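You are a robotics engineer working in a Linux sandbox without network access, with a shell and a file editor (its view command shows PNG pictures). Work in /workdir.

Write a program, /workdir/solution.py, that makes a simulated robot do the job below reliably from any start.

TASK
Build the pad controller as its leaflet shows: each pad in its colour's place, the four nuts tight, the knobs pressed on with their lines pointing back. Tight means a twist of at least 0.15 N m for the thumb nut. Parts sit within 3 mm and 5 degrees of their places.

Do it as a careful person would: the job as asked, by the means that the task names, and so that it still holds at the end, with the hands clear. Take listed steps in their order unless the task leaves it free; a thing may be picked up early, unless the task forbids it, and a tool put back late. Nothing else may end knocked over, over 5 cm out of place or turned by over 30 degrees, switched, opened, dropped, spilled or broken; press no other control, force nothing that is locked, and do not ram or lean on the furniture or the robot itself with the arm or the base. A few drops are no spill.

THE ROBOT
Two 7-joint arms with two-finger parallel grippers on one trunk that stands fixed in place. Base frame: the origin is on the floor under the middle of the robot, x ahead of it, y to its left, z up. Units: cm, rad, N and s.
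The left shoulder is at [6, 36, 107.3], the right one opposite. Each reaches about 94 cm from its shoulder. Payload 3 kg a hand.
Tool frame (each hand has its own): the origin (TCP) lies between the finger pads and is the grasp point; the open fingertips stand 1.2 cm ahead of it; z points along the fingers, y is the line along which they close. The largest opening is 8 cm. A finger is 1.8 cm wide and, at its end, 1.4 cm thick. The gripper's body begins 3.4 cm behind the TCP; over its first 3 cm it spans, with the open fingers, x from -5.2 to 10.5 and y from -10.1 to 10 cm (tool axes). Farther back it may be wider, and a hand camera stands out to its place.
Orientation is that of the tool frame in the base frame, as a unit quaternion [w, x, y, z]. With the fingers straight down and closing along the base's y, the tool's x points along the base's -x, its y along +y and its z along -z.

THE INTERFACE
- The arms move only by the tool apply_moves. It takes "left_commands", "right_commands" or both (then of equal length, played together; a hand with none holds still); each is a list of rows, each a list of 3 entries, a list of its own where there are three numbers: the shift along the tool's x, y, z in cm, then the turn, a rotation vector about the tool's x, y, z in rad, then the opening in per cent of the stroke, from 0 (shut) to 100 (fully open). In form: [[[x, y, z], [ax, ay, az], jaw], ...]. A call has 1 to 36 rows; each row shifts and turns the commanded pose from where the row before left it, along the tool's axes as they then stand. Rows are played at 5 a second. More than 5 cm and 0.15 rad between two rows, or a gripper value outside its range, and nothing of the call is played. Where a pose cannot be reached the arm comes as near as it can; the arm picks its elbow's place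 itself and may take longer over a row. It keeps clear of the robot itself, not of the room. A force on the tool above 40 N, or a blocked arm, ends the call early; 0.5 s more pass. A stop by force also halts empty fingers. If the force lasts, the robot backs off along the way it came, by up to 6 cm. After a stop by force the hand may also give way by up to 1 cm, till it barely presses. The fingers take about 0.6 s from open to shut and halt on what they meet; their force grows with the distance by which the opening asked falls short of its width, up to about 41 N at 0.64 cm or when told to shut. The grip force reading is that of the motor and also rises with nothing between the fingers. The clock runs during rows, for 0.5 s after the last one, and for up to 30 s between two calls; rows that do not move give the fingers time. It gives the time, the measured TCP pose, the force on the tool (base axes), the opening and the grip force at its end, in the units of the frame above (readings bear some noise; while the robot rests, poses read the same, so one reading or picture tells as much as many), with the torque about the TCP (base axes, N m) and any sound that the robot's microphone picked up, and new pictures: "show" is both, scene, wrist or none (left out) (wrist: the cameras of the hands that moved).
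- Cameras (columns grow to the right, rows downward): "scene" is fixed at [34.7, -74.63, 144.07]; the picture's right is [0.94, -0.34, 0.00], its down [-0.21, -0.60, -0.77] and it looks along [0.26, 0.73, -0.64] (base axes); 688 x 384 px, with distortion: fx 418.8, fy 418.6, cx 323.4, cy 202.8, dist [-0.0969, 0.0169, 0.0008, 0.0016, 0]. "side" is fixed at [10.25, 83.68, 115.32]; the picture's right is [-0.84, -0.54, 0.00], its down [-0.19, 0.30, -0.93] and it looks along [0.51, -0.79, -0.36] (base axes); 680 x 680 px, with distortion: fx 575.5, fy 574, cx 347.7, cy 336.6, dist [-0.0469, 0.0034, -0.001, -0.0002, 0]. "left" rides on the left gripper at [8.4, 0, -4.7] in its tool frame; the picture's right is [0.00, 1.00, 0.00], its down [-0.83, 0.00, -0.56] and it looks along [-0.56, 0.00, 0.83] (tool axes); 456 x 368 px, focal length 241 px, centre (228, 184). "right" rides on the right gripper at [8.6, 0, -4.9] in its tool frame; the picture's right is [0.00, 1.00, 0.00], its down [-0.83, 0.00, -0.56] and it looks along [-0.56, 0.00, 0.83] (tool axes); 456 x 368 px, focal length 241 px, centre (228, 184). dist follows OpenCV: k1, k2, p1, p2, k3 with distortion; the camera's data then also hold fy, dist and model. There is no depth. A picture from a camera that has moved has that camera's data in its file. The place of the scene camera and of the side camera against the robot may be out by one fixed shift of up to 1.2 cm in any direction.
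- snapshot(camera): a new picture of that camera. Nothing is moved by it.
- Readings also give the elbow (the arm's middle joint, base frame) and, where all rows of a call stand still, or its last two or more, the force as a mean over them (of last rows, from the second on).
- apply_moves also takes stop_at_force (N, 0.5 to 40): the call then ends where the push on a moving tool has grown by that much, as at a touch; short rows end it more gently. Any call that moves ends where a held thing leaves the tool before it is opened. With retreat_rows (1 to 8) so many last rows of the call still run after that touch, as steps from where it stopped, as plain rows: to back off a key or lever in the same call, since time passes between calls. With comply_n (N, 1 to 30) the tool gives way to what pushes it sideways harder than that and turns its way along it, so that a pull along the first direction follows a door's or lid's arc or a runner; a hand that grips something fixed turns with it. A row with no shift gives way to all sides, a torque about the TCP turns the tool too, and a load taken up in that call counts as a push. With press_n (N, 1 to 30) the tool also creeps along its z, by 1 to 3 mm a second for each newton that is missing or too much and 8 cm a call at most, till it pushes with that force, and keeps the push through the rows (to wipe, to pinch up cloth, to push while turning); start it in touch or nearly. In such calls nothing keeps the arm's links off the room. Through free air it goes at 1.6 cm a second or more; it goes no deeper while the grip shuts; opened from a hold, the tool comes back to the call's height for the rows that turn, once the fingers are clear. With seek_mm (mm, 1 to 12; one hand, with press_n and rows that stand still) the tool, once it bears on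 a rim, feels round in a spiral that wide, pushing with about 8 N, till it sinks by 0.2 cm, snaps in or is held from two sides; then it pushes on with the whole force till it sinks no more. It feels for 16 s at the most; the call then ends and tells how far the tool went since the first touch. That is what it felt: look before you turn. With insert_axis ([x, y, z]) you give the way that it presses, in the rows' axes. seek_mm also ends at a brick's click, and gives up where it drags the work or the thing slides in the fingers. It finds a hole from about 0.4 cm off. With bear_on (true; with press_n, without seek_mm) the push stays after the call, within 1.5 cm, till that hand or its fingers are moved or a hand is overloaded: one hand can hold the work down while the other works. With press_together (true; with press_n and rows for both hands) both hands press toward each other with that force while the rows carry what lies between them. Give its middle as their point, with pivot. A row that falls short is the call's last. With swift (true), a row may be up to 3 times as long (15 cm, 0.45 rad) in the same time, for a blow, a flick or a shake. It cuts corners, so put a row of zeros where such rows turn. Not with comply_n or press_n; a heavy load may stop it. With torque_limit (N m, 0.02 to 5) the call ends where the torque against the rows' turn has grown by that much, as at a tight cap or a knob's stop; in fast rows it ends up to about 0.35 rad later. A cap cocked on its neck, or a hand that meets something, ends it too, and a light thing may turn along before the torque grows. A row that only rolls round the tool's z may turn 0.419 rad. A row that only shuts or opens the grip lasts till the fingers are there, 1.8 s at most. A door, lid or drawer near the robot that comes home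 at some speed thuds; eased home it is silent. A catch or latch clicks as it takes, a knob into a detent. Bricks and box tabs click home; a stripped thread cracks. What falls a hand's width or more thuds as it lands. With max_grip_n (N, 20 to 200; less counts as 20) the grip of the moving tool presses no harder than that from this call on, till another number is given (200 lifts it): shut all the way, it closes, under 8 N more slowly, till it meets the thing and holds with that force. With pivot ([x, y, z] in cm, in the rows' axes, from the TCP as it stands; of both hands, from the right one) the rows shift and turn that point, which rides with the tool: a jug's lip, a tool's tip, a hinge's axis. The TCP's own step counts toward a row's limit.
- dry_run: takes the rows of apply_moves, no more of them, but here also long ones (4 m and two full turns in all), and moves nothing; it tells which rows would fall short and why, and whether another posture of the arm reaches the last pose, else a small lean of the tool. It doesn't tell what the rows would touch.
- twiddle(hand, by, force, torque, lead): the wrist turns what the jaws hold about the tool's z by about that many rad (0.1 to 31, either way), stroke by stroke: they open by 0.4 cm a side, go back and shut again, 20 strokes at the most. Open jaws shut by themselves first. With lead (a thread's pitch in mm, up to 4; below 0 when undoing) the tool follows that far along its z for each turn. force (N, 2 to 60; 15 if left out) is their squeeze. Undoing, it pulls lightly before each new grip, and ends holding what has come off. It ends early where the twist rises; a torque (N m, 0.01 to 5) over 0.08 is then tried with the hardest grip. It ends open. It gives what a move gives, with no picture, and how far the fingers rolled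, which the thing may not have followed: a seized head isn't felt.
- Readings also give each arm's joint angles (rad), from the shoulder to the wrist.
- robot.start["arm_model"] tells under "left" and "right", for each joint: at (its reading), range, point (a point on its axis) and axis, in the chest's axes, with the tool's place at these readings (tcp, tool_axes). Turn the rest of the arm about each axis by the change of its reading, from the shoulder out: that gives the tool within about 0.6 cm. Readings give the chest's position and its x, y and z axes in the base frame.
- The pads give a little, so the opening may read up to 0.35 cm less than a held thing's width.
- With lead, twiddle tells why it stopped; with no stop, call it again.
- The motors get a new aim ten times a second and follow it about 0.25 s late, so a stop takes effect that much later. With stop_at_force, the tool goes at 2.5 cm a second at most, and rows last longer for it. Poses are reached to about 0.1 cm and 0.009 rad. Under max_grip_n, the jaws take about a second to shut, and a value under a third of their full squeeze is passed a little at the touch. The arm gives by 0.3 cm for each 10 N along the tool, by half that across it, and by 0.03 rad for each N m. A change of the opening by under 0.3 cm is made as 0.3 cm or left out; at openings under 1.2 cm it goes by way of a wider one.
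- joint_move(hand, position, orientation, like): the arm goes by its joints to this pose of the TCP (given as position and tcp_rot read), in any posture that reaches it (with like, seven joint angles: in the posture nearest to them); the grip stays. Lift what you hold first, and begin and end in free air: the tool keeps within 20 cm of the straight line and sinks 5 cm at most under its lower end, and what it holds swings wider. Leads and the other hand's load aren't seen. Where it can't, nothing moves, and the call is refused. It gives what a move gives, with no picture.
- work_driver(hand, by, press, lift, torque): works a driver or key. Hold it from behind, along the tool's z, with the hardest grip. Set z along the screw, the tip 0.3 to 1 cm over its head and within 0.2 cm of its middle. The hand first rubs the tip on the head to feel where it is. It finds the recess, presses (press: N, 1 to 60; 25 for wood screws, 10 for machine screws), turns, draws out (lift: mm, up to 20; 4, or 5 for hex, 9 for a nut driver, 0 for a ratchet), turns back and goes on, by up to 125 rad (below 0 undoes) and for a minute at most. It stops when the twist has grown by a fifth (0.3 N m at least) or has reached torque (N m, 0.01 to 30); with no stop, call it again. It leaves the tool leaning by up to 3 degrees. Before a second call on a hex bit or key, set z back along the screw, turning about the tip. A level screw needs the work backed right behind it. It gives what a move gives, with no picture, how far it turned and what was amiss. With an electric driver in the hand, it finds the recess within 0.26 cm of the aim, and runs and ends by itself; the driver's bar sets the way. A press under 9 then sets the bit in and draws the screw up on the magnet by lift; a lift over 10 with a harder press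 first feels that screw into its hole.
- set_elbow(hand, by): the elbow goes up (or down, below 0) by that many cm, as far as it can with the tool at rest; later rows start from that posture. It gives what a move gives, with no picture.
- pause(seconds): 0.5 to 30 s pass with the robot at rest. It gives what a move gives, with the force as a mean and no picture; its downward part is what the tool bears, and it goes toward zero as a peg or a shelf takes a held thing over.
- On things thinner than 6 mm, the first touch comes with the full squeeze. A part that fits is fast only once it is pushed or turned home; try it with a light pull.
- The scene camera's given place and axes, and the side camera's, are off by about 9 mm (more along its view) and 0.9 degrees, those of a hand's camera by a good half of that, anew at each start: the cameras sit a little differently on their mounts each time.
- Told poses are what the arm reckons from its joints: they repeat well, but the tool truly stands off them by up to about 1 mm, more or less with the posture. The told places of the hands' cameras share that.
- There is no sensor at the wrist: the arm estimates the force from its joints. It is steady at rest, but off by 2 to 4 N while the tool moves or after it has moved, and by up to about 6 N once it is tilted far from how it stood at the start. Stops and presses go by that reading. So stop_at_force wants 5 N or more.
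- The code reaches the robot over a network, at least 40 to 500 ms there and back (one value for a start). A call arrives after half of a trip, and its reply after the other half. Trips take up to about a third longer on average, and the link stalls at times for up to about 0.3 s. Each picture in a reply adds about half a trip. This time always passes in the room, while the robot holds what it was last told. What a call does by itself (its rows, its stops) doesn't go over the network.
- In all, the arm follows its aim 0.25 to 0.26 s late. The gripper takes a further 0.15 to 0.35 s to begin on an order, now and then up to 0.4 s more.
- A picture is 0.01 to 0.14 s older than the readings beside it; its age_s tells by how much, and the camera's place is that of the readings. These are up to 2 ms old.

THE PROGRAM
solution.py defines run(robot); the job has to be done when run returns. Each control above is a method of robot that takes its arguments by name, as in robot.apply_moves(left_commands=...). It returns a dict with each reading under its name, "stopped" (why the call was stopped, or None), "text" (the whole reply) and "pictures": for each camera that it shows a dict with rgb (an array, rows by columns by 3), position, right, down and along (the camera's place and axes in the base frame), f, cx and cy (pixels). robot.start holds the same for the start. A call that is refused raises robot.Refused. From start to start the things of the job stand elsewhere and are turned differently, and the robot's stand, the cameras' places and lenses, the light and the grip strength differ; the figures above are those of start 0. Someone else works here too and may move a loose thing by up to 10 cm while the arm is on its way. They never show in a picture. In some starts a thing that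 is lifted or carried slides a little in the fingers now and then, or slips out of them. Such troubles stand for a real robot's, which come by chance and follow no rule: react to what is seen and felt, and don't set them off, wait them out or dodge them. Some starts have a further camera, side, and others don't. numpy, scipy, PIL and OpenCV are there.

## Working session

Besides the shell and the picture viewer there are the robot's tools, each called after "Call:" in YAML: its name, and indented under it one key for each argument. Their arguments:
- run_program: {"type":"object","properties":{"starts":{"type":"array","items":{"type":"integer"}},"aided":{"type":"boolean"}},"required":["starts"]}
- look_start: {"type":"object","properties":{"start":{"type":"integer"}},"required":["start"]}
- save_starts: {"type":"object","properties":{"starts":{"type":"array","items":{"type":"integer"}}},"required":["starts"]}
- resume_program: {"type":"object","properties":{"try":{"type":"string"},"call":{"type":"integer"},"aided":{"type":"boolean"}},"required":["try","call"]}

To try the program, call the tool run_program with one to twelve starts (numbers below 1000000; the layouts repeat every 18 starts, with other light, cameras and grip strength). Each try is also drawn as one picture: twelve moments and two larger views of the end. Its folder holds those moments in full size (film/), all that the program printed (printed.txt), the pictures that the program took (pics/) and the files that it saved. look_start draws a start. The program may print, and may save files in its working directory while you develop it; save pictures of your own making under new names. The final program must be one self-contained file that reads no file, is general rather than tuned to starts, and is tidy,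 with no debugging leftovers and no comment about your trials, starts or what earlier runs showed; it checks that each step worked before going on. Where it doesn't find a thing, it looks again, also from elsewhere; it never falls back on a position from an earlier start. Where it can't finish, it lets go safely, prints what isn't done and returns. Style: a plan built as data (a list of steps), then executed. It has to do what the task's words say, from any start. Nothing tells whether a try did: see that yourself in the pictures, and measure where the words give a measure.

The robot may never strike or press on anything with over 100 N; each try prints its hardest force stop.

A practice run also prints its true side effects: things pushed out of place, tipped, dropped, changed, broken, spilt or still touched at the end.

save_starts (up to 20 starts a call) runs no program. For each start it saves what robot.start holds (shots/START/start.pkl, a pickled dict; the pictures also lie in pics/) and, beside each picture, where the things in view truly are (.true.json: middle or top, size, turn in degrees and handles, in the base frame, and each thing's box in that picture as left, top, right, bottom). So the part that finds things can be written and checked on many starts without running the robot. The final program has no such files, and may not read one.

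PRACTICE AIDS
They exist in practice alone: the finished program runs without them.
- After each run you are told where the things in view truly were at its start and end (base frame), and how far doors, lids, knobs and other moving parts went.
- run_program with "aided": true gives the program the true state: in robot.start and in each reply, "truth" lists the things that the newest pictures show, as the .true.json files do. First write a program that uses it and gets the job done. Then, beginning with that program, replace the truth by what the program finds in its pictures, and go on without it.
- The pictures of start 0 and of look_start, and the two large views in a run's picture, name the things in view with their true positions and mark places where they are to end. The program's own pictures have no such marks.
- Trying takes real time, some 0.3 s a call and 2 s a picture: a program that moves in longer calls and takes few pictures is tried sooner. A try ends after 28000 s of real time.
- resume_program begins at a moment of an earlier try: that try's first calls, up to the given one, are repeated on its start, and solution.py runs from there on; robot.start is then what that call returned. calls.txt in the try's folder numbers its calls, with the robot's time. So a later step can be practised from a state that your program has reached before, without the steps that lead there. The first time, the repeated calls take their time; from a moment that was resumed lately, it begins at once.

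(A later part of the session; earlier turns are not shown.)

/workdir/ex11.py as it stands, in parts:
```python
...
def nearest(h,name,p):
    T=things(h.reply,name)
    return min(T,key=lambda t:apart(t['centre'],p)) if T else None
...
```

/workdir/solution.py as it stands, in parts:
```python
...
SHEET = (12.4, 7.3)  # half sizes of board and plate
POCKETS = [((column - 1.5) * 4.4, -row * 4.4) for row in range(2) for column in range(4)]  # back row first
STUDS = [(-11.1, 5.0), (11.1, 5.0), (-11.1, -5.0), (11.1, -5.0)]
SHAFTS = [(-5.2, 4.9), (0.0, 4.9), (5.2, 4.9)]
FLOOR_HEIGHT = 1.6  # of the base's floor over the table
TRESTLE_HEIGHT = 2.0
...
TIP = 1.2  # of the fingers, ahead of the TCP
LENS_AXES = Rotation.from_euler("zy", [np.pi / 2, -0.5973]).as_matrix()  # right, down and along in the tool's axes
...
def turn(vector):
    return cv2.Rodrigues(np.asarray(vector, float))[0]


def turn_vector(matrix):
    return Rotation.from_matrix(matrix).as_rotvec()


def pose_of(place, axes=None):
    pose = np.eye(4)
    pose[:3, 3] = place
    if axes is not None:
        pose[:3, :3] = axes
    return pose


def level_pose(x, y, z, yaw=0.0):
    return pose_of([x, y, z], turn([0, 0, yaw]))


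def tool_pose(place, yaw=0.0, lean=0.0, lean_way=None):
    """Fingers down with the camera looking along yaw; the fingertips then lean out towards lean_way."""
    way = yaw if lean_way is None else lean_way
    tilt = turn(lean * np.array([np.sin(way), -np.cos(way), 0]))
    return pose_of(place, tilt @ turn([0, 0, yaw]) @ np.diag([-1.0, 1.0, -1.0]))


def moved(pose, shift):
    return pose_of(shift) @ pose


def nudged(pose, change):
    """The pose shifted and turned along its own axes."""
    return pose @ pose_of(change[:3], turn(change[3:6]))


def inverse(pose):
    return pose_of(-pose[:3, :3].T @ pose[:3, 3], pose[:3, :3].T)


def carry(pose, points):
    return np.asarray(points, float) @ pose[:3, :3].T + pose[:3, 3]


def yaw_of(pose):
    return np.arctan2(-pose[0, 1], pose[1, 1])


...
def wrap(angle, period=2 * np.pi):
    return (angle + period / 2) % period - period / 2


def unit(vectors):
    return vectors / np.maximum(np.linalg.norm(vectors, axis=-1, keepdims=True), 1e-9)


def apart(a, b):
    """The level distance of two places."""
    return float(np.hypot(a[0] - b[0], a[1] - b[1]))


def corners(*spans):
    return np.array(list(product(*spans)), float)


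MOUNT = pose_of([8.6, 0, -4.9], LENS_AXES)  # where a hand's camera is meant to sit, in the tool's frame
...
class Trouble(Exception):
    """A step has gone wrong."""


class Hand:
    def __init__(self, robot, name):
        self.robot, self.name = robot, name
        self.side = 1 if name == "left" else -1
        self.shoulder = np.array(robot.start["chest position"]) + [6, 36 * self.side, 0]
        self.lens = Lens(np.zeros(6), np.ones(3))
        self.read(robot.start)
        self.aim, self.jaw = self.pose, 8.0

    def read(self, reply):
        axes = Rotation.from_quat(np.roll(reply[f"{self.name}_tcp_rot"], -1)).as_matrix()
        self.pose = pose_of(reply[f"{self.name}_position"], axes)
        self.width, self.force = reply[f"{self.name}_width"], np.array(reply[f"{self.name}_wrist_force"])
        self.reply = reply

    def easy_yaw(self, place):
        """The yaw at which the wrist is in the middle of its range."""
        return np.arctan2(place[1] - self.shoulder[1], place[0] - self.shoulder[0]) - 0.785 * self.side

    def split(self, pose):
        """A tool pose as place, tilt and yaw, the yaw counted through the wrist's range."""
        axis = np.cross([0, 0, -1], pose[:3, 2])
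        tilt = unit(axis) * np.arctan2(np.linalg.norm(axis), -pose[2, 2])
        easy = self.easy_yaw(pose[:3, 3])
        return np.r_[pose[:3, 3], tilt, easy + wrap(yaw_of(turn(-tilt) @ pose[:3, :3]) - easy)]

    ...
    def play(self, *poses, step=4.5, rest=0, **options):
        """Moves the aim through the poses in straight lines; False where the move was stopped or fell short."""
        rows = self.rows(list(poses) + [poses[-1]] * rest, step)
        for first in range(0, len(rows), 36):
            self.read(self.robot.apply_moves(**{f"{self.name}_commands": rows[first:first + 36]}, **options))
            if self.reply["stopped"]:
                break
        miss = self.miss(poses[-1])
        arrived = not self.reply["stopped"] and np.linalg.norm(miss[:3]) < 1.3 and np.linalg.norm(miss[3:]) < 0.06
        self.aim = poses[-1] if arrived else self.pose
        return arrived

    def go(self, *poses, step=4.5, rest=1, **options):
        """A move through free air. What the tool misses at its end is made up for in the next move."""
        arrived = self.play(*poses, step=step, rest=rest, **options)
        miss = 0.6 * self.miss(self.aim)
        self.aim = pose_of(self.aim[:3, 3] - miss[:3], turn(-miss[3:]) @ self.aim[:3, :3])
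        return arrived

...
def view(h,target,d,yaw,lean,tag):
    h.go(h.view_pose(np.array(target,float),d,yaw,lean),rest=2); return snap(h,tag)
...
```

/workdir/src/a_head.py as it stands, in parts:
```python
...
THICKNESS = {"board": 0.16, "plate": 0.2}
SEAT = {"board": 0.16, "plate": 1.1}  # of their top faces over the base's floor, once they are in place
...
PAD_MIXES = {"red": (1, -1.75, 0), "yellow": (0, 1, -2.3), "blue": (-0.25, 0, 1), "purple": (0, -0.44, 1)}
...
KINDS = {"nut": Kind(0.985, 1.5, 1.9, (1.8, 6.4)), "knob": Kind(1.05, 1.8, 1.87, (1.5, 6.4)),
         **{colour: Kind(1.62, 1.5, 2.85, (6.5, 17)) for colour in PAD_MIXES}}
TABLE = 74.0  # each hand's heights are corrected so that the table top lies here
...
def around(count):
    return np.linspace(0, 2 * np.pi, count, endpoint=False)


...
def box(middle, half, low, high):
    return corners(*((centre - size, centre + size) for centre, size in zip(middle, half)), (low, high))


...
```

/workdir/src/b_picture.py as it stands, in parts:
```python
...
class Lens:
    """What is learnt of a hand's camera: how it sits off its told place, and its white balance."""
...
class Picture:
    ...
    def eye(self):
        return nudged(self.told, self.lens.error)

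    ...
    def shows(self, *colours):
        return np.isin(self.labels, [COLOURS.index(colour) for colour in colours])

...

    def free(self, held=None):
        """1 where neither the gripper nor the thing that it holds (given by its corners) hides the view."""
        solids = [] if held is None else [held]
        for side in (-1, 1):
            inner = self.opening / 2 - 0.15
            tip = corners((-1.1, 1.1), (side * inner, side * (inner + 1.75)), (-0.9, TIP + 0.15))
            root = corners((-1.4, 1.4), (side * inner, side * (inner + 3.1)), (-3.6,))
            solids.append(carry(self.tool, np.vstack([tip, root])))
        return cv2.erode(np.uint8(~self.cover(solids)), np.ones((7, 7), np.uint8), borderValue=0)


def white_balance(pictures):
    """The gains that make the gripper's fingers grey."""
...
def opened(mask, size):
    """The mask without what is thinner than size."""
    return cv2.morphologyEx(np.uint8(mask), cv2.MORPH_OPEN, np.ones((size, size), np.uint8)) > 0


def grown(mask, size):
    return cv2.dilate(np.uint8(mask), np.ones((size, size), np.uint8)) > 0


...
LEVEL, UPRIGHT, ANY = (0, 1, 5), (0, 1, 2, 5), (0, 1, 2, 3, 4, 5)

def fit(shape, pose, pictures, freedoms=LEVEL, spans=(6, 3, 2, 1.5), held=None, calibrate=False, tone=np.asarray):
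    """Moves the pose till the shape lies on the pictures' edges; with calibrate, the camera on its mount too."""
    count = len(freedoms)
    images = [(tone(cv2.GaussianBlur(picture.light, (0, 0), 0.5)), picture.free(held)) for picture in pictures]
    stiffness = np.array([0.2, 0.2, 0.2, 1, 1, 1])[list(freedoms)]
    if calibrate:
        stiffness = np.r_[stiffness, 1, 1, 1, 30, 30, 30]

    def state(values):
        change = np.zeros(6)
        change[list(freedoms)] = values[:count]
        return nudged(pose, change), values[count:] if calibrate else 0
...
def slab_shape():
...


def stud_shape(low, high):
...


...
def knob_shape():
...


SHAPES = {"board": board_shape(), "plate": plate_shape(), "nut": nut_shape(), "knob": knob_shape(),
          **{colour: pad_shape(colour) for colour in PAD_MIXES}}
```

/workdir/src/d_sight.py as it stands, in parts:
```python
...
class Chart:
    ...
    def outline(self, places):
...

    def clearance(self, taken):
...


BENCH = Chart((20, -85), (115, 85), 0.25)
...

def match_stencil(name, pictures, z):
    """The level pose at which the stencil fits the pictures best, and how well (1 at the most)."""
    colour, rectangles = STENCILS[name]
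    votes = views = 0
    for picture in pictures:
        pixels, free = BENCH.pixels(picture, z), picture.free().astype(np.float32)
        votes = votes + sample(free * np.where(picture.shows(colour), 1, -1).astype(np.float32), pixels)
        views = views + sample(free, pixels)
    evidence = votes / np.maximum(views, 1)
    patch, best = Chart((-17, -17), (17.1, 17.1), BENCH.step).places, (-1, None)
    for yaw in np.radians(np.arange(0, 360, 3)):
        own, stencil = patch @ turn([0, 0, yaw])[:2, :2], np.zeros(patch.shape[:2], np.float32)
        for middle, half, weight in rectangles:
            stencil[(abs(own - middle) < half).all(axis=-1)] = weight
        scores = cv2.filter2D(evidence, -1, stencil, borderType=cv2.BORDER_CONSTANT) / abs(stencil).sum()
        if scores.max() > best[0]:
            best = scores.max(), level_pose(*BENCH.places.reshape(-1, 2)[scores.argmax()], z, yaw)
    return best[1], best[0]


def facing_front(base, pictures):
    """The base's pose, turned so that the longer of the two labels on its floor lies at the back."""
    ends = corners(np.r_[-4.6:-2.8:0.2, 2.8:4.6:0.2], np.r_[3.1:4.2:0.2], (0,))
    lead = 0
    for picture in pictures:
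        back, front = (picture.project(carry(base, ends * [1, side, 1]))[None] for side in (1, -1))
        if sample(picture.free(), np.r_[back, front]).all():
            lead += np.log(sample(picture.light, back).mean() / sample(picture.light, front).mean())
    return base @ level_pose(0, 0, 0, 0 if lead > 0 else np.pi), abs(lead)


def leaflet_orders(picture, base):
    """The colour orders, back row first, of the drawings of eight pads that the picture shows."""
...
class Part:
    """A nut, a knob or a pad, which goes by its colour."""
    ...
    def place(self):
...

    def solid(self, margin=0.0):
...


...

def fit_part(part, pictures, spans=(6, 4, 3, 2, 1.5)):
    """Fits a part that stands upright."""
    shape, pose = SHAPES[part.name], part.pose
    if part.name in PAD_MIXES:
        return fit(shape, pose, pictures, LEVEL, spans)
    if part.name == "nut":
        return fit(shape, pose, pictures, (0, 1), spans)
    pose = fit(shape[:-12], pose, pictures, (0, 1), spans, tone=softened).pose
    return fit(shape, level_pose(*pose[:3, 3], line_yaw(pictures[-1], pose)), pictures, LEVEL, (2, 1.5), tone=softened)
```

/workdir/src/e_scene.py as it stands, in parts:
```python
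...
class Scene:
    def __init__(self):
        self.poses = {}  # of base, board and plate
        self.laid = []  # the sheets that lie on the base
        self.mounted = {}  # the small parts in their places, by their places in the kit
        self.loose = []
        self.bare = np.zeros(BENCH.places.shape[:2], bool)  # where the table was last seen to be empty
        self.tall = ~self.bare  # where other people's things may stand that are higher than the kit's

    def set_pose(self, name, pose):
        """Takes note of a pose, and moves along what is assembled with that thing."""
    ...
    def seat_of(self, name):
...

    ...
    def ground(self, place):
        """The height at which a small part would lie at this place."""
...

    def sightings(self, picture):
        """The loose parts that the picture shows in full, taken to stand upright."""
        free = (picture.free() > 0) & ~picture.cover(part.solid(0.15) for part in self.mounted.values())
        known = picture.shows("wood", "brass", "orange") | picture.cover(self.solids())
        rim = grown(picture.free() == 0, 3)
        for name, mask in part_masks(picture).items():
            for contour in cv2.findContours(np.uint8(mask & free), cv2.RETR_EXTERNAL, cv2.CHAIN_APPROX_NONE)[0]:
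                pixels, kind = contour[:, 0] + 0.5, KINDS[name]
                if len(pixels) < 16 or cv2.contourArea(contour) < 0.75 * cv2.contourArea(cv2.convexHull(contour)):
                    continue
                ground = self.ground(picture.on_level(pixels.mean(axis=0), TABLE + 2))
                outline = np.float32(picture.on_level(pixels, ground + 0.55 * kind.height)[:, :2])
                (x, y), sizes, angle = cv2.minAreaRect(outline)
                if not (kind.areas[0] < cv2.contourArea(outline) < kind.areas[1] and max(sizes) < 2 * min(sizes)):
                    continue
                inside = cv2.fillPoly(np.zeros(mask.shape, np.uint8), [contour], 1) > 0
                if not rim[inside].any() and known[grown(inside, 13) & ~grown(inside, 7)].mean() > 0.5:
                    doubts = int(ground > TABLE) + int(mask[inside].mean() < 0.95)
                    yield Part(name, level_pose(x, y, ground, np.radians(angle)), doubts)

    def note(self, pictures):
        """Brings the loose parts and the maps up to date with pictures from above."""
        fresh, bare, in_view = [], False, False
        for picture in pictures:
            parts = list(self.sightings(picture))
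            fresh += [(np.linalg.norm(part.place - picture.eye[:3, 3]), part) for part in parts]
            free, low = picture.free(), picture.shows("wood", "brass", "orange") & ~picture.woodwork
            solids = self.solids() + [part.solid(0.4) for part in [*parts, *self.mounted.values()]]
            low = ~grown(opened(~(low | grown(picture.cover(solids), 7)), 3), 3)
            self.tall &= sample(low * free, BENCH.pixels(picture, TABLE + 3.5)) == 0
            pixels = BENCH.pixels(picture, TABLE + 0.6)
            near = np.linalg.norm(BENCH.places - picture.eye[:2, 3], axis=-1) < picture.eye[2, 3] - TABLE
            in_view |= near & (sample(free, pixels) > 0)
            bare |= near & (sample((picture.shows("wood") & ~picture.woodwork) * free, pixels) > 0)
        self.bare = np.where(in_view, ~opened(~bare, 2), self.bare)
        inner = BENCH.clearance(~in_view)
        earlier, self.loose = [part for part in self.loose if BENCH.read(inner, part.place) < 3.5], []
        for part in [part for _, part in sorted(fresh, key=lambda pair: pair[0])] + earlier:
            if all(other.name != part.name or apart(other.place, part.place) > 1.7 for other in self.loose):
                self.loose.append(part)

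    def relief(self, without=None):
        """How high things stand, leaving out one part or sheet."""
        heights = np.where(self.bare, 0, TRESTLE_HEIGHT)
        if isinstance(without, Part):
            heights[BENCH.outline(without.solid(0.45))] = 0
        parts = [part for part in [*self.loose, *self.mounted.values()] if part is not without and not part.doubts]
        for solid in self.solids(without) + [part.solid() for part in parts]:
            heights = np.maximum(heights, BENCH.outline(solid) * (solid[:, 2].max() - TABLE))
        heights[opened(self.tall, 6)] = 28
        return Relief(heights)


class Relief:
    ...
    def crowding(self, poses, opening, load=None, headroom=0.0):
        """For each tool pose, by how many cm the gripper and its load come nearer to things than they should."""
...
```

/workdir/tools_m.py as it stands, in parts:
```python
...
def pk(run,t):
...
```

```bash
cd /workdir; python - <<'E'
s=open('src/b_picture.py').read()
s=s.replace('''    def free(self, held=None):
        """1 where neither the gripper nor the thing that it holds (given by its corners) hides the view."""
        solids = [] if held is None else [held]
''','''    def free(self, hidden=()):
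        """1 where neither the gripper nor one of the hidden solids shows."""
        solids = list(hidden)
''')
s=s.replace("held=None, calibrate","hidden=(), calibrate").replace("picture.free(held))","picture.free(hidden))")
s=s.replace('SHAPES = {"board"','SHAPES = {"base": slab_shape(), "board"').replace(''' "knob": knob_shape(),
          **{''','''
          "knob": knob_shape(), **{''')
open('src/b_picture.py','w').write(s)
s=open('dev.py').read()
s=s.replace("held=None","held=()")
open('dev.py','w').write(s)

s=open('src/e_scene.py').read()
s=s.replace('''                    doubts = int(ground > TABLE) + int(mask[inside].mean() < 0.95)
                    yield Part(name, level_pose(x, y, ground, np.radians(angle)), doubts)
''','''                    found = fit_part(Part(name, level_pose(x, y, ground, np.radians(angle))), [picture], (4, 3, 2, 1.5))
                    holed = name in PAD_MIXES and not mask[~grown(~inside, 9)].all()
                    yield Part(name, found.pose, int(found.share < 0.6) + int(holed))
''')
s=s.replace('''fresh += [(np.linalg.norm(part.place - picture.eye[:3, 3]), part) for part in parts]''','''fresh += [(100 * part.doubts + np.linalg.norm(part.place - picture.eye[:3, 3]), part) for part in parts]''')
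s=s.replace('''        heights[opened(self.tall, 6)] = 28
''','''        heights[opened(self.tall, 6) & (BENCH.places[..., 0] > self.front)] = 28
''')
s=s.replace('''        self.loose = []
        self.bare''','''        self.loose = []
        self.front = 0.0  # the x at which the things on the table begin
        self.bare''')
open('src/e_scene.py','w').write(s)
E
cat > src/c_hand.py <<'E'
# ---------------------------------------------------------------- the hands

class Trouble(Exception):
    """A step has gone wrong."""


Load = namedtuple("Load", "name pose width")  # what a hand holds: its pose in the tool's frame, and the grip's width


class Hand:
    def __init__(self, robot, name):
        self.robot, self.name = robot, name
        self.side = 1 if name == "left" else -1
        self.shoulder = np.array(robot.start["chest position"]) + [6, 36 * self.side, 0]
        self.home = tool_pose([45, 40 * self.side, TABLE + 31])
        self.lens, self.rise, self.load = Lens(np.zeros(6), np.ones(3)), 0.0, None
        self.read(robot.start)
        self.aim, self.jaw = self.pose, 8.0

    def read(self, reply):
        axes = Rotation.from_quat(np.roll(reply[f"{self.name}_tcp_rot"], -1)).as_matrix()
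        self.pose = pose_of(np.add(reply[f"{self.name}_position"], [0, 0, self.rise]), axes)
        self.width, self.force = reply[f"{self.name}_width"], np.array(reply[f"{self.name}_wrist_force"])
        self.reply = reply

    def has_dropped(self):
        return self.load is not None and self.width < self.load.width - 0.45

    def easy_yaw(self, place):
        """The yaw at which the wrist is in the middle of its range."""
        return np.arctan2(place[1] - self.shoulder[1], place[0] - self.shoulder[0]) - 0.785 * self.side

    def split(self, pose):
        """A tool pose as place, tilt and yaw, the yaw counted through the wrist's range."""
        axis = np.cross([0, 0, -1], pose[:3, 2])
        tilt = unit(axis) * np.arctan2(np.linalg.norm(axis), -pose[2, 2])
        easy = self.easy_yaw(pose[:3, 3])
        return np.r_[pose[:3, 3], tilt, easy + wrap(yaw_of(turn(-tilt) @ pose[:3, :3]) - easy)]

    def between(self, start, end, share):
        now = (1 - share) * self.split(start) + share * self.split(end)
        return pose_of(now[:3], turn(now[3:6]) @ tool_pose(now[:3], now[6])[:3, :3])

    def strain(self, pose):
        """By how many cm a pose lies beyond the arm's easy reach."""
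        wrist = pose[:3, 3] - 21.5 * pose[:3, 2] - self.shoulder
        stretch = np.linalg.norm(wrist - 8.8 * unit(wrist - (wrist @ pose[:3, 2]) * pose[:3, 2]))
        twist = abs(self.split(pose)[6] - self.easy_yaw(pose[:3, 3]))
        return max(0.0, stretch - 68.7, 25 - stretch, 20 * (twist - 2.65))

    def reaches(self, place, spare=0.0):
        """Whether the fingers can take something at this place from straight above."""
        out = np.r_[spare * unit(np.subtract(place[:2], self.shoulder[:2])), 1.7]
        return self.strain(tool_pose(np.add(place, out), self.easy_yaw(place))) == 0

    def way(self, poses, step):
        """The poses of the rows that lead from the aim through the given poses."""
        for start, end in zip([self.aim, *poses], poses):
            span = self.split(end) - self.split(start)
            count = int(max(np.linalg.norm(span[:3]) / step, (np.linalg.norm(span[3:6]) + abs(span[6])) / 0.14)) + 1
            yield from (self.between(start, end, (row + 1) / count) for row in range(count))

    def rows(self, poses, step):
        way = [self.aim, *self.way(poses, step)]
        changes = [inverse(before) @ after for before, after in zip(way, way[1:])]
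        return [[change[:3, 3].tolist(), turn_vector(change[:3, :3]).tolist(), self.jaw / 0.08] for change in changes]

    def play(self, *poses, step=4.5, rest=0, **options):
        """Moves the aim through the poses in straight lines; False where the move was stopped or fell short."""
        rows = self.rows([*poses] + [poses[-1]] * rest, step)
        for first in range(0, len(rows), 36):
            self.read(self.robot.apply_moves(**{f"{self.name}_commands": rows[first:first + 36]}, **options))
            if self.reply["stopped"]:
                break
        miss = self.miss(poses[-1])
        arrived = not self.reply["stopped"] and np.linalg.norm(miss[:3]) < 1.4 and np.linalg.norm(miss[3:]) < 0.06
        self.aim = poses[-1] if arrived else self.pose
        if self.has_dropped():
            raise Trouble(f"the {self.load.name} has slipped out of the fingers")
        return arrived

    def go(self, *poses, step=4.5, rest=1, **options):
        """A move through free air. What the tool misses at its end is made up for in the next move."""
        if not self.play(*poses, step=step, rest=rest, **options):
            raise Trouble(f"the {self.name} hand didn't get where it was sent")
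        miss = 0.6 * self.miss(self.aim)
        self.aim = pose_of(self.aim[:3, 3] - miss[:3], turn(-miss[3:]) @ self.aim[:3, :3])

    def miss(self, pose):
        return np.r_[pose[:3, 3] - self.pose[:3, 3], turn_vector(pose[:3, :3] @ self.pose[:3, :3].T)]

    def settle(self, pose, near=0.035, step=1.0):
        """Goes to the pose and makes up for the joints' friction."""
        for _ in range(5):
            miss = self.miss(pose)
            if np.linalg.norm(miss[:2]) < near and abs(miss[2]) < 0.08 and abs(miss[3:]).max() < 0.0035:
                break
            self.go(pose, step=step)

    def lower(self, goal, stride=0.25, lag=0.15):
        """Feels its way straight down to the goal; returns the height over it at which the tool comes to rest."""
        while self.aim[2, 3] > goal[2, 3] + 0.01:
            aside = 0.5 * self.miss(goal)[:2]
            if not self.play(moved(self.aim, [*aside, -min(stride, self.aim[2, 3] - goal[2, 3])]), step=0.3, rest=1):
                break
            if self.pose[2, 3] - self.aim[2, 3] > lag:
                break
            self.aim = moved(self.aim, [*-aside, 0])
        return self.pose[2, 3] - goal[2, 3]

    def set_jaw(self, opening, **options):
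        self.jaw = float(np.clip(opening, 0, 8))
        self.play(self.aim, **options)

    def release(self, opening):
        """Opens the fingers and draws them back."""
        self.load = None
        self.set_jaw(opening)
        self.play(nudged(self.aim, [0, 0, -0.8, 0, 0, 0]), step=0.4)
        self.go(nudged(self.aim, [0, 0, -3.2, 0, 0, 0]), step=1.5)

    def picture(self):
        self.play(self.aim, show="wrist")
        return Picture(self.reply["pictures"][self.name], self.lens, self.pose[:3, 3], self.width)


def view_pose(target, distance, yaw, lean):
    """The tool pose at which the camera looks at the target."""
    axes = tool_pose(target, yaw, lean)[:3, :3]
    return pose_of(target - axes @ (distance * LENS_AXES[:, 2] + MOUNT[:3, 3]), axes)


def move_together(hands, shift, step):
    """Shifts both hands alike."""
    rows = {f"{hand.name}_commands": hand.rows([moved(hand.aim, shift)] * 2, step) for hand in hands}
    reply = hands[0].robot.apply_moves(**rows)
    for hand in hands:
        hand.read(reply)
        hand.aim = hand.pose if reply["stopped"] else moved(hand.aim, shift)


E
cat > src/f_moves.py <<'E'
# ---------------------------------------------------------------- looking, fetching and carrying

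Choice = namedtuple("Choice", "cost pose opening")
SURVEY = [(55, 42, -0.45), (55, 12, -0.45), (68, 12, 0), (70, 42, 0)]  # x, y (towards the hand's side) and lean
SECOND_SURVEY = [(47, 27, -0.5), (58, -3, -0.3), (74, 27, 0.1), (62, 55, -0.3)]


def load_solid(load):
    """Points of what a hand holds, in the tool's frame."""
    if load.name in KINDS:
        return Part(load.name, load.pose).solid()
    return carry(load.pose, corners(*(np.linspace(-half, half, 9) for half in SHEET), (-0.2,)))


def grips(part, tips):
    """Ways to take an upright part with the fingertips that high over its foot."""
    kind = KINDS[part.name]
    leans = (0, 0.15, 0.3, -0.15, -0.3, -0.45, -0.6, -0.7)
    for turned, lean, room, raised in product(around(4 if part.name in PAD_MIXES else 24), leans, (1.7, 0.9), (0, 0.4)):
        height = min(tips + raised, kind.height - 0.65) + 0.55 * np.cos(lean) + 0.9 * abs(np.sin(lean))
        pose = tool_pose(carry(part.pose, [0, 0, height]), yaw_of(part.pose) + np.pi / 2 + turned, lean)
        askew = abs(wrap(turned)) if part.name == "knob" else 0
        cost = (3 + abs(lean) if lean else 0) + (2 if askew > 0.3 else askew) + 0.5 * (room < 1) + 2 * raised
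        yield Choice(cost, nudged(pose, [0, 0, 0.55 - TIP, 0, 0, 0]), kind.width + room)


class Worker:
    def __init__(self, robot):
        self.hands = [Hand(robot, "left"), Hand(robot, "right")]
        self.scene = Scene()
        self.safe = None  # where parts may be set down
        self.kept_clear = np.zeros(BENCH.places.shape[:2], bool)

    def other(self, hand):
        return self.hands[1 - self.hands.index(hand)]

    def nearest_hand(self, place):
        return min(self.hands, key=lambda hand: apart(hand.shoulder, place))

    def choose(self, hand, choices, relief=None):
        """Of the choices, the cheapest once strain, crowding and the wrist's turn are counted in."""
        relief, yaw = relief or self.scene.relief(), hand.split(hand.aim)[6]
        best = Choice(np.inf, None, None)
        for choice in sorted(choices, key=lambda choice: choice.cost):
            if choice.cost >= best.cost:
                break
            cost = choice.cost + 10 * hand.strain(choice.pose) + 0.03 * abs(hand.split(choice.pose)[6] - yaw)
            if cost < best.cost:
                cost += 3 * relief.crowding([choice.pose], choice.opening)[0]
                best = min(best, choice._replace(cost=cost), key=lambda choice: choice.cost)
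        return best

    def travel(self, hand, goal, alone=True):
        """Goes to the goal by the lowest way that is clear, once the other hand has made room."""
        if alone:
            self.park(self.other(hand))
        relief = self.scene.relief(hand.load and hand.load.name)
        start, load, best = hand.aim, hand.load and load_solid(hand.load), (np.inf, None)
        for lift, bend in product((0, 1.5, 3, 5, 8, 30), (0, 9, 18)):
            cost = 0.03 * lift + 0.01 * bend
            if cost < best[0]:
                low = max(start[2, 3], goal[2, 3])
                top = max(low, min(low + lift, TABLE + 31))
                route = [moved(pose, [-back, 0, top - pose[2, 3]])
                         for pose, back in ((start, 0), (hand.between(start, goal, 0.5), bend), (goal, 0))] + [goal]
                way = list(hand.way(route, 1.5))
                cost += (relief.crowding(way, max(hand.jaw, hand.width), load, 0.7) ** 2).sum()
                cost += sum(max(0, hand.strain(pose) - 2) for pose in way[::4])
                best = min(best, (cost, route), key=lambda pair: pair[0])
        hand.go(*best[1], step=2.5 if hand.load else 3.5)

    def park(self, hand):
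        if np.linalg.norm(hand.miss(hand.home)[:3]) > 2:
            self.travel(hand, hand.home, alone=False)

    def look(self, hand, target, distance=24, lean=-0.6, yaw=None):
        """A picture of the target, from straight above unless another lean is asked for or needed."""
        hand.jaw, firm = 8.0, 0.1 if yaw is None else 1.0
        yaw = hand.split(hand.aim)[6] if yaw is None else yaw
        views = [Choice(firm * abs(wrap(turned)) + 4 * more, view_pose(target, distance, yaw + turned, lean + more), 8)
                 for turned, more in product(around(16), (0, 0.2, 0.4, 0.6))]
        self.travel(hand, self.choose(hand, views).pose)
        return hand.picture()

    def sweep(self, views):
        """Pictures of the whole table."""
        pictures = []
        for hand in self.hands:
            self.park(self.other(hand))
            self.park(hand)
            hand.jaw = 8.0
            for x, y, lean in views:
                hand.go(tool_pose([x, y * hand.side, TABLE + 30], 0, lean))
                pictures.append(hand.picture())
            hand.go(hand.home)
        return pictures

    def choose_part(self, name, target):
        """The part of that name which is best taken to the target, and the hand for it."""
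        def cost(pair):
            hand, part = pair
            detour = 25 * (not hand.reaches(part.pose[:3, 3])) + 12 * (not hand.reaches(target))
            in_the_way = self.scene.ground(part.place) > TABLE
            return (detour + 100 * part.doubts - 60 * in_the_way + apart(part.place, target)
                    + 0.05 * apart(hand.pose[:3, 3], part.place) + 2 * max(0, apart(hand.shoulder, part.place) - 76))

        for views in (None, SURVEY, SECOND_SURVEY):
            if views:
                self.scene.note(self.sweep(views))
            parts = [part for part in self.scene.loose if part.name == name and not part.doubts]
            if parts:
                return min(product(self.hands, parts), key=cost)
        raise Trouble(f"no {name} is to be found")

    def examine(self, hand, part):
        """Looks at a part from above; returns it as it lies now, or None where it isn't there."""
        picture = self.look(hand, part.place)
        self.scene.loose.remove(part)
        self.scene.note([picture])
        near = [other for other in self.scene.loose if other.name == part.name and apart(other.place, part.place) < 3]
        return min(near, key=lambda other: apart(other.place, part.place), default=None)

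    def pick(self, hand, part, tips=0.4):
        grip = self.choose(hand, grips(part, tips), self.scene.relief(part))
        hand.jaw = grip.opening
        self.travel(hand, nudged(grip.pose, [0, 0, -3.5, 0, 0, 0]))
        found = fit_part(part, [hand.picture()], (8, 6, 4, 3, 2))
        if found.share < 0.5 or apart(found.pose[:3, 3], part.pose[:3, 3]) > 0.7:
            raise Trouble(f"the {part.name} isn't as it was seen")
        held, part.pose = inverse(grip.pose) @ part.pose, found.pose
        pose = part.pose @ inverse(held)
        hand.go(nudged(pose, [0, 0, -2.2, 0, 0, 0]), step=1.5)
        if not hand.play(pose, step=0.5, rest=1, stop_at_force=12):
            hand.release(hand.jaw)
            raise Trouble(f"the fingers met something beside the {part.name}")
        hand.set_jaw(0, max_grip_n=20 if part.name in PAD_MIXES else 200)
        if abs(hand.width - KINDS[part.name].width) > 0.3:
            hand.release(grip.opening)
            raise Trouble(f"the fingers didn't close on the {part.name}")
        self.scene.loose.remove(part)
        held[[0, 2], 3] = (inverse(hand.pose) @ part.pose)[[0, 2], 3]
        hand.load = Load(part.name, held, hand.width)
        hand.go(moved(hand.aim, [0, 0, 1]), step=0.5, rest=0)

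    def free_spot(self, hand, receiver):
        """A place on the table with room for the fingers, near the hand and best within the receiver's reach."""
        room = BENCH.clearance((self.scene.relief().heights > 0) | self.kept_clear)
        costs = np.linalg.norm(BENCH.places - hand.pose[:2, 3], axis=-1) + 25 * np.maximum(0, 4.6 - room)
        costs += 4 * np.maximum(0, 13 - BENCH.clearance(self.scene.relief().heights > 4)) + 1000 * ~self.safe
        for arm, weight in ((hand, 30), (receiver, 8), (self.other(receiver), 0.5)):
            costs += weight * np.maximum(0, np.linalg.norm(BENCH.places - arm.shoulder[:2], axis=-1) - 74.5)
        return np.r_[BENCH.places.reshape(-1, 2)[costs.argmin()], TABLE]

    def set_aside(self, hand, receiver):
        """Stands the part that the hand holds on the table, turned so that the receiver can take it well."""
        spot, name = self.free_spot(hand, receiver), hand.load.name
        handy = receiver.easy_yaw(spot) - np.pi / 2
        choices = [Choice(3.0 * (name == "knob" and abs(wrap(turned)) > 2.2),
                          level_pose(*spot, handy + turned) @ inverse(hand.load.pose), hand.width + 1)
                   for turned in around(24)]
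        pose = self.choose(hand, choices).pose
        self.travel(hand, moved(pose, [0, 0, 1.6]))
        hand.lower(moved(pose, [0, 0, -0.15]), 0.35)
        self.scene.loose.append(Part(name, pose @ hand.load.pose))
        hand.release(hand.width + 1)

    def fetch(self, name, target, tips=0.4):
        """Takes up a part in a grip that suits the target, setting it down on the way where that is needed."""
        for _ in range(8):
            hand, part = self.choose_part(name, target)
            part = self.examine(hand, part)
            if part is None or part.doubts:
                continue
            self.pick(hand, part, tips if hand.reaches(target) else 0.4)
            held = hand.load.pose
            if hand.reaches(target) and held[2, 2] < -0.995 and (name != "knob" or held[0, 1] < -0.95):
                return hand
            self.set_aside(hand, hand if hand.reaches(target) else self.other(hand))
        raise Trouble(f"no {name} could be taken up as it is needed")


E
cat > src/g_job.py <<'E'
# ---------------------------------------------------------------- the steps of the job

class Builder(Worker):
    order = None  # the pads' colours, pocket by pocket

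    def survey(self):
        """Finds everything, and learns how the hands' cameras sit."""
        scene, pictures = self.scene, []
        for hand in self.hands:
            hand.go(moved(hand.aim, [0, 0, max(0, hand.home[2, 3] - hand.aim[2, 3])]), hand.home)
        for views in (SURVEY, SECOND_SURVEY):
            pictures += self.sweep(views)
            for hand in self.hands:
                hand.lens.gains = white_balance([picture for picture in pictures if picture.lens is hand.lens])
            heights = {"base": FLOOR_HEIGHT, **{name: TRESTLE_HEIGHT + THICKNESS[name] for name in THICKNESS}}
            matches = {name: match_stencil(name, pictures, TABLE + height) for name, height in heights.items()}
            if min(score for _, score in matches.values()) > 0.55:
                break
        else:
            raise Trouble("base, board and plate aren't all to be found")
        scene.poses = {name: pose for name, (pose, _) in matches.items()}
        self.take_stock(pictures)
        for hand in self.hands:
            pictures.append(self.calibrate(hand, pictures))
        base = fit(SHAPES["base"], scene.poses["base"], pictures, LEVEL, (6, 4, 3, 2), tone=hues).pose
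        scene.poses["base"] = facing_front(base, pictures)
        self.take_stock(pictures)
        self.pictures = pictures

    def take_stock(self, pictures):
        scene = self.scene
        scene.tall[:] = True
        scene.note(pictures)
        scene.loose = [part for part in scene.loose if scene.ground(part.place) == TABLE]
        places = np.vstack([part.place for part in scene.loose if not part.doubts] + scene.solids())
        self.safe, scene.front = BENCH.outline(places), places[:, 0].min()

    def calibrate(self, hand, earlier):
        """Fits the camera's place on its mount, and the table's height, on the sheet that lies nearest."""
        name = min(THICKNESS, key=lambda name: apart(self.scene.poses[name][:3, 3], hand.shoulder))
        for _ in range(3):
            pictures = [self.look(hand, self.scene.poses[name][:3, 3], 27, -0.45, -1.2 * hand.side)]
            pose = match_stencil(name, pictures, self.scene.poses[name][2, 3])[0]
            self.scene.poses[name] = pose = fit(SHAPES[name], pose, pictures, LEVEL, (10, 8, 6, 4)).pose
            for yaw in (-3.0, -1.5, 0.0):
                self.travel(hand, tool_pose(pose[:3, 3] + [0, 0, 6], yaw * hand.side))
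                pictures.append(hand.picture())
            hand.lens.error = np.zeros(6)
            found = fit(SHAPES[name], pose, pictures, UPRIGHT, (16, 12, 10, 8, 6, 4, 3, 2, 1.5), calibrate=True)
            if found.share > 0.8:
                rise = TABLE + TRESTLE_HEIGHT + THICKNESS[name] - found.pose[2, 3]
                self.scene.poses[name] = moved(found.pose, [0, 0, rise])
                hand.rise, hand.aim = hand.rise + rise, moved(hand.aim, [0, 0, rise])
                for picture in earlier + pictures:
                    picture.tool = moved(picture.tool, [0, 0, rise * (picture.lens is hand.lens)])
                return pictures[0]
        raise Trouble(f"the {hand.name} camera couldn't be calibrated")

    def read_leaflet(self):
        base = self.scene.poses["base"]
        votes = Counter(order for picture in self.pictures for order in leaflet_orders(picture, base))
        for x, y in product((6, -6, 16, -16), (15, 22)):
            if votes and votes.most_common(1)[0][1] >= max(2, 0.7 * votes.total()):
                self.order = votes.most_common(1)[0][0]
                return
            target = carry(base, [x, y, 2])
            votes.update(leaflet_orders(self.look(self.nearest_hand(target), target, 27, 0, yaw_of(base) + np.pi / 2), base))
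        raise Trouble("the leaflet can't be read")

    def measure(self, hand):
        """Measures where the base and what lies on it stand, as this hand sees it."""
        scene = self.scene
        name = ["base", *scene.laid][-1]
        for _ in range(2):
            pose = scene.poses[name]
            pictures = [self.look(hand, pose[:3, 3], 23, -0.15, yaw_of(pose) + np.pi / 2 + yaw) for yaw in (-0.7, 0, 0.7)]
            hidden, tone = [part.solid() for part in scene.mounted.values()], hues if name == "base" else np.asarray
            found = fit(SHAPES[name], pose, pictures, LEVEL, (8, 6, 4, 3, 2), hidden, tone=tone)
            if found.share > 0.6:
                scene.set_pose(name, found.pose)
                if name != "plate":
                    studs = fit(stud_shape(1.1, 2.1), moved(found.pose, [0, 0, -SEAT.get(name, 0)]), pictures, LEVEL,
                                (3, 2, 1.5), tone=dimmed)
                    scene.poses["base"] = studs.pose if studs.share > 0.6 else scene.poses["base"]
                return
            match = match_stencil(name, pictures, pose[2, 3])[0]
            scene.set_pose(name, level_pose(*match[:3, 3], yaw_of(pose) + wrap(yaw_of(match) - yaw_of(pose), np.pi)))
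        raise Trouble(f"the {name} isn't to be found")

    def within_reach(self, base, spare):
        """Whether each part can be fitted by a hand if the base stands there."""
        scene = self.scene
        carriers = [self.nearest_hand(scene.poses[name][:3, 3]) for name in THICKNESS if name not in scene.laid]
        places = carry(base, [(*spot, 1) for spot in STUDS + SHAFTS + POCKETS])
        room = BENCH.read(BENCH.clearance(scene.relief().heights > 20), places).min()
        return (all(hand.reaches(base[:3, 3], spare) for hand in carriers) and room > 8.5 + spare
                and all(any(hand.reaches(place, spare) for hand in self.hands) for place in places))

    def draw_base(self):
        """Where the base stands too far off, clears the table before it and draws it near by its front studs."""
        scene = self.scene
        for _ in range(3):
            base = scene.poses["base"]
            if self.within_reach(base, 0):
                return
            pull = next((pull for pull in np.arange(1, 22, 0.5)
                         if self.within_reach(base @ level_pose(0, -pull, 0), 0.8)), 22)
            self.clear(carry(base, box((0, -pull / 2 - 1), (14.8, 8.6 + pull / 2), 0, 0)))
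            self.measure(self.hands[0])
            self.drag(pull)
            self.measure(self.hands[0])
        raise Trouble("the base is out of reach")

    def clear(self, area):
        self.kept_clear = BENCH.outline(area)
        gap, middle = BENCH.clearance(self.kept_clear), carry(self.scene.poses["base"], [0, -12, 0])
        for looked in range(14):
            parts = [part for part in self.scene.loose if not part.doubts and BENCH.read(gap, part.solid()).min() == 0
                     and carry(inverse(self.scene.poses["base"]), part.place)[1] < 0]
            if parts:
                hand = self.nearest_hand(parts[0].place)
                part = self.examine(hand, parts[0])
                if part and not part.doubts:
                    self.pick(hand, part)
                    self.set_aside(hand, hand)
            elif looked and middle is None:
                return
            else:
                self.scene.note([self.look(self.nearest_hand(middle), middle, 30)])
                middle = None
        raise Trouble("the table before the base couldn't be cleared")

    def drag(self, pull):
        base = self.scene.poses["base"]
        holds = [base @ tool_pose([*stud, 2.4], yaw) for stud, yaw in zip(STUDS[2:], (0, np.pi))]
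        for hand, hold in zip(self.hands, holds):
            hand.jaw = 3.0
            self.travel(hand, moved(hold, [0, 0, 3]), alone=hand is self.hands[0])
        try:
            for hand, hold in zip(self.hands, holds):
                if not hand.play(hold, step=0.5, rest=1, stop_at_force=12):
                    raise Trouble("the fingers met something beside a stud")
            for hand in self.hands:
                hand.set_jaw(0, max_grip_n=200)
            if any(not 0.25 < hand.width < 0.7 for hand in self.hands):
                raise Trouble("the fingers didn't close on the studs")
            for _ in range(4):
                move_together(self.hands, -pull / 4 * base[:3, 1], 0.7)
                if any(np.linalg.norm(hand.miss(hand.aim)[:3]) > 0.5 for hand in self.hands):
                    break
            self.scene.set_pose("base", moved(base, [*(self.hands[0].pose - holds[0])[:2, 3], 0]))
        finally:
            for hand in self.hands:
                hand.release(3.0)
            self.kept_clear[:] = False

    def locate_sheet(self, hand, name):
        scene = self.scene
        for _ in range(3):
            pose = scene.poses[name]
            pictures = [self.look(hand, pose[:3, 3], 27, -0.4)]
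            found = fit(SHAPES[name], pose, pictures, LEVEL, (8, 6, 4, 3, 2))
            if found.share > 0.75:
                scene.poses[name] = found.pose
                return
            scene.poses[name] = match_stencil(name, pictures, pose[2, 3])[0]
        raise Trouble(f"the {name} isn't to be found")

    def pick_sheet(self, hand, name):
        """Takes a sheet by the rib between its two middle back pockets or windows."""
        scene = self.scene
        height, width = {"board": (1.23, 0.97), "plate": (0.3, 1.19)}[name]
        relief, choices = scene.relief(name), []
        for yaw in (np.pi / 2, -np.pi / 2):
            grip = tool_pose([0, 0, height], yaw)
            placed = self.choose(hand, [Choice(0, scene.seat_of(name) @ grip, 2)], relief)
            choices.append(Choice(placed.cost, scene.poses[name] @ grip, 2.25))
        grip = self.choose(hand, choices, relief)
        held, hand.jaw = inverse(grip.pose) @ scene.poses[name], grip.opening
        self.travel(hand, nudged(grip.pose, [0, 0, -3.5, 0, 0, 0]))
        found = fit(SHAPES[name], scene.poses[name], [hand.picture()], LEVEL, (8, 6, 4, 3, 2))
        if found.share < 0.6:
            raise Trouble(f"the {name} isn't as it was seen")
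        scene.poses[name], pose = found.pose, found.pose @ inverse(held)
        hand.settle(nudged(pose, [0, 0, height - 2.0, 0, 0, 0]), 0.1)
        hand.lower(moved(pose, [0, 0, -0.25 * (name == "board")]), 0.35)
        hand.play(moved(hand.aim, [0, 0, hand.pose[2, 3] - hand.aim[2, 3] + 0.03]))
        hand.set_jaw(0, max_grip_n=200)
        if abs(hand.width - width) > 0.25:
            hand.release(grip.opening)
            raise Trouble(f"the fingers didn't close on the {name}")
        held[2, 3] = (inverse(hand.pose) @ found.pose)[2, 3]
        hand.load = Load(name, held, hand.width)
        hand.go(moved(hand.aim, [0, 0, 1]), step=0.3, rest=0)

    def check_sheet_in_hand(self, hand):
        picture, load = hand.picture(), hand.load
        starts = [nudged(picture.tool @ load.pose, [0, 0, -slide, 0, 0, 0]) for slide in (0, 0.4)]
        found = max((fit(SHAPES[load.name], start, [picture], ANY, (10, 7, 5, 3, 2)) for start in starts),
                    key=lambda found: found.count)
        if found.share < 0.6:
            raise Trouble(f"the {load.name} isn't in the fingers as it should be")
        hand.load = load._replace(pose=inverse(picture.tool) @ found.pose)

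    def lay_sheet(self, name):
        scene = self.scene
        hand = self.nearest_hand(scene.poses[name][:3, 3])
        self.measure(hand)
        self.locate_sheet(hand, name)
        self.pick_sheet(hand, name)
        seat = scene.seat_of(name)
        over = 2.4 + THICKNESS[name] + SEAT["board"] * (name == "plate") - SEAT[name]
        self.travel(hand, moved(seat @ inverse(hand.load.pose), [0, 0, over + 1.2]))
        self.check_sheet_in_hand(hand)
        hand.settle(moved(seat @ inverse(hand.load.pose), [0, 0, over + 0.2]), 0.02)
        hand.lower(moved(seat @ inverse(hand.load.pose), [0, 0, -0.1]))
        hand.release(hand.width + 0.6)
        pictures = [hand.picture(), self.look(hand, seat[:3, 3], 20, -0.1, yaw_of(seat) + np.pi / 2 + 0.7)]
        found = fit(SHAPES[name], seat, pictures, ANY, (12, 8, 5, 3, 2), [part.solid() for part in scene.mounted.values()])
        scene.poses[name] = found.pose
        if found.share < 0.6 or abs(carry(found.pose, box((0, 0), SHEET, 0, 0))[:, 2] - seat[2, 3]).max() > 0.3:
            raise Trouble(f"the {name} doesn't lie flat on the base")
        scene.poses[name] = level_pose(*found.pose[:2, 3], seat[2, 3], yaw_of(found.pose))
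        scene.laid.append(name)

    def bring_over(self, hand, spot, height, yaws):
        """Holds the part over its spot on the top sheet; returns the tool pose that puts it there."""
        scene, name = self.scene, self.scene.laid[-1]
        choices = [Choice(0, scene.poses[name] @ level_pose(*spot, 0, yaw) @ inverse(hand.load.pose), hand.width + 0.3)
                   for yaw in yaws]
        pose = self.choose(hand, choices).pose
        target = inverse(scene.poses[name]) @ pose @ hand.load.pose
        self.travel(hand, moved(pose, [0, 0, height]))
        picture = hand.picture()
        self.check_in_hand(hand, picture)
        hidden = [carry(picture.tool, load_solid(hand.load))] + [part.solid() for part in scene.mounted.values()]
        found = fit(SHAPES[name], scene.poses[name], [picture], LEVEL, (8, 6, 4, 3, 2), hidden)
        if found.share < 0.5:
            raise Trouble(f"the {name} isn't where it was")
        scene.set_pose(name, found.pose)
        return found.pose @ target @ inverse(hand.load.pose)

    def check_in_hand(self, hand, picture):
        """Sees how far the part has slid in the fingers, and how a knob's line points."""
        load = hand.load
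        freedoms, tone = ((2, 5), softened) if load.name == "knob" else ((2,), np.asarray)
        starts = [moved(picture.tool @ load.pose, [0, 0, -slide]) for slide in (0, 0.3, 0.6, 0.9)]
        found = max((fit(SHAPES[load.name], start, [picture], freedoms, (4, 3, 2), tone=tone) for start in starts),
                    key=lambda found: found.count)
        if found.share > 0.5:
            hand.load = load._replace(pose=inverse(picture.tool) @ found.pose)

    def check_seated(self, hand, name, spot, pose):
        """Makes sure that a part which has just been let go stands at the pose."""
        part = Part(name, pose)
        found = fit_part(part, [hand.picture()], (5, 3, 2))
        askew = abs(wrap(yaw_of(found.pose) - yaw_of(pose))) if name != "nut" else 0
        if found.share < 0.5 or apart(found.pose[:3, 3], pose[:3, 3]) > 0.2 or askew > 0.07:
            self.scene.loose.append(part)
            raise Trouble(f"the {name} doesn't sit as it should")
        self.scene.mounted[spot] = part

    def seat_pad(self, index):
        scene, pocket, colour = self.scene, POCKETS[index], self.order[index]
        neighbours = [np.subtract(spot, pocket) for spot in scene.mounted if apart(spot, pocket) < 5]
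        hemmed_in = all(any(abs(step[axis]) > 1 for step in neighbours) for axis in (0, 1))
        hand = self.fetch(colour, carry(scene.poses["board"], [*pocket, 0]), 0.8 if hemmed_in else 0.4)
        pose = self.bring_over(hand, pocket, 2.7, around(4))
        hand.settle(moved(pose, [0, 0, 1.65 if neighbours else 0.9]))
        hand.lower(moved(pose, [0, 0, -0.15]), 0.4)
        seated = pose @ hand.load.pose
        hand.release(hand.width + 0.4)
        self.check_seated(hand, colour, pocket, seated)

    def screw_nut(self, stud):
        scene = self.scene
        hand = self.fetch("nut", carry(scene.poses["plate"], [*stud, 0]))
        pose = self.bring_over(hand, stud, 2.6, around(12))
        hand.settle(moved(pose, [0, 0, 1.45]), 0.02)
        hand.lower(pose)
        seated, hand.load = pose @ hand.load.pose, None
        for _ in range(6):
            hand.read(hand.robot.twiddle(hand=hand.name, by=20, lead=0.8, torque=0.2))
            hand.aim, hand.jaw = hand.pose, hand.width
            if "rose to the torque" in hand.reply["text"]:
                break
        else:
            raise Trouble("the nut doesn't get tight")
        hand.release(3.6)
        self.check_seated(hand, "nut", stud, seated)

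    def press_knob(self, shaft):
        scene = self.scene
        hand = self.fetch("knob", carry(scene.poses["plate"], [*shaft, 0]), 0.5)
        pose = moved(self.bring_over(hand, shaft, 2.8, [0]), [0, 0, 0.12])
        hand.settle(moved(pose, [0, 0, 1.6]), 0.02)
        hand.lower(moved(pose, [0, 0, -1.2]), lag=1.0)
        seated = pose @ hand.load.pose
        hand.play(moved(hand.aim, [0, 0, hand.pose[2, 3] - hand.aim[2, 3]]))
        hand.release(3.0)
        self.check_seated(hand, "knob", shaft, seated)

    def recover(self):
        for hand in self.hands:
            if hand.load:
                raise Trouble("load")


PLAN = [
    ("find the parts", Builder.survey),
    ("read the leaflet", Builder.read_leaflet),
    ("bring the base within reach", Builder.draw_base),
    ("lay the board on the base", Builder.lay_sheet, "board"),
    *((f"seat pad {index + 1}", Builder.seat_pad, index) for index in (0, 1, 2, 3, 4, 6, 7, 5)),
    ("lay the face plate over the pads", Builder.lay_sheet, "plate"),
    *((f"tighten nut {index + 1}", Builder.screw_nut, STUDS[index]) for index in (0, 3, 1, 2)),
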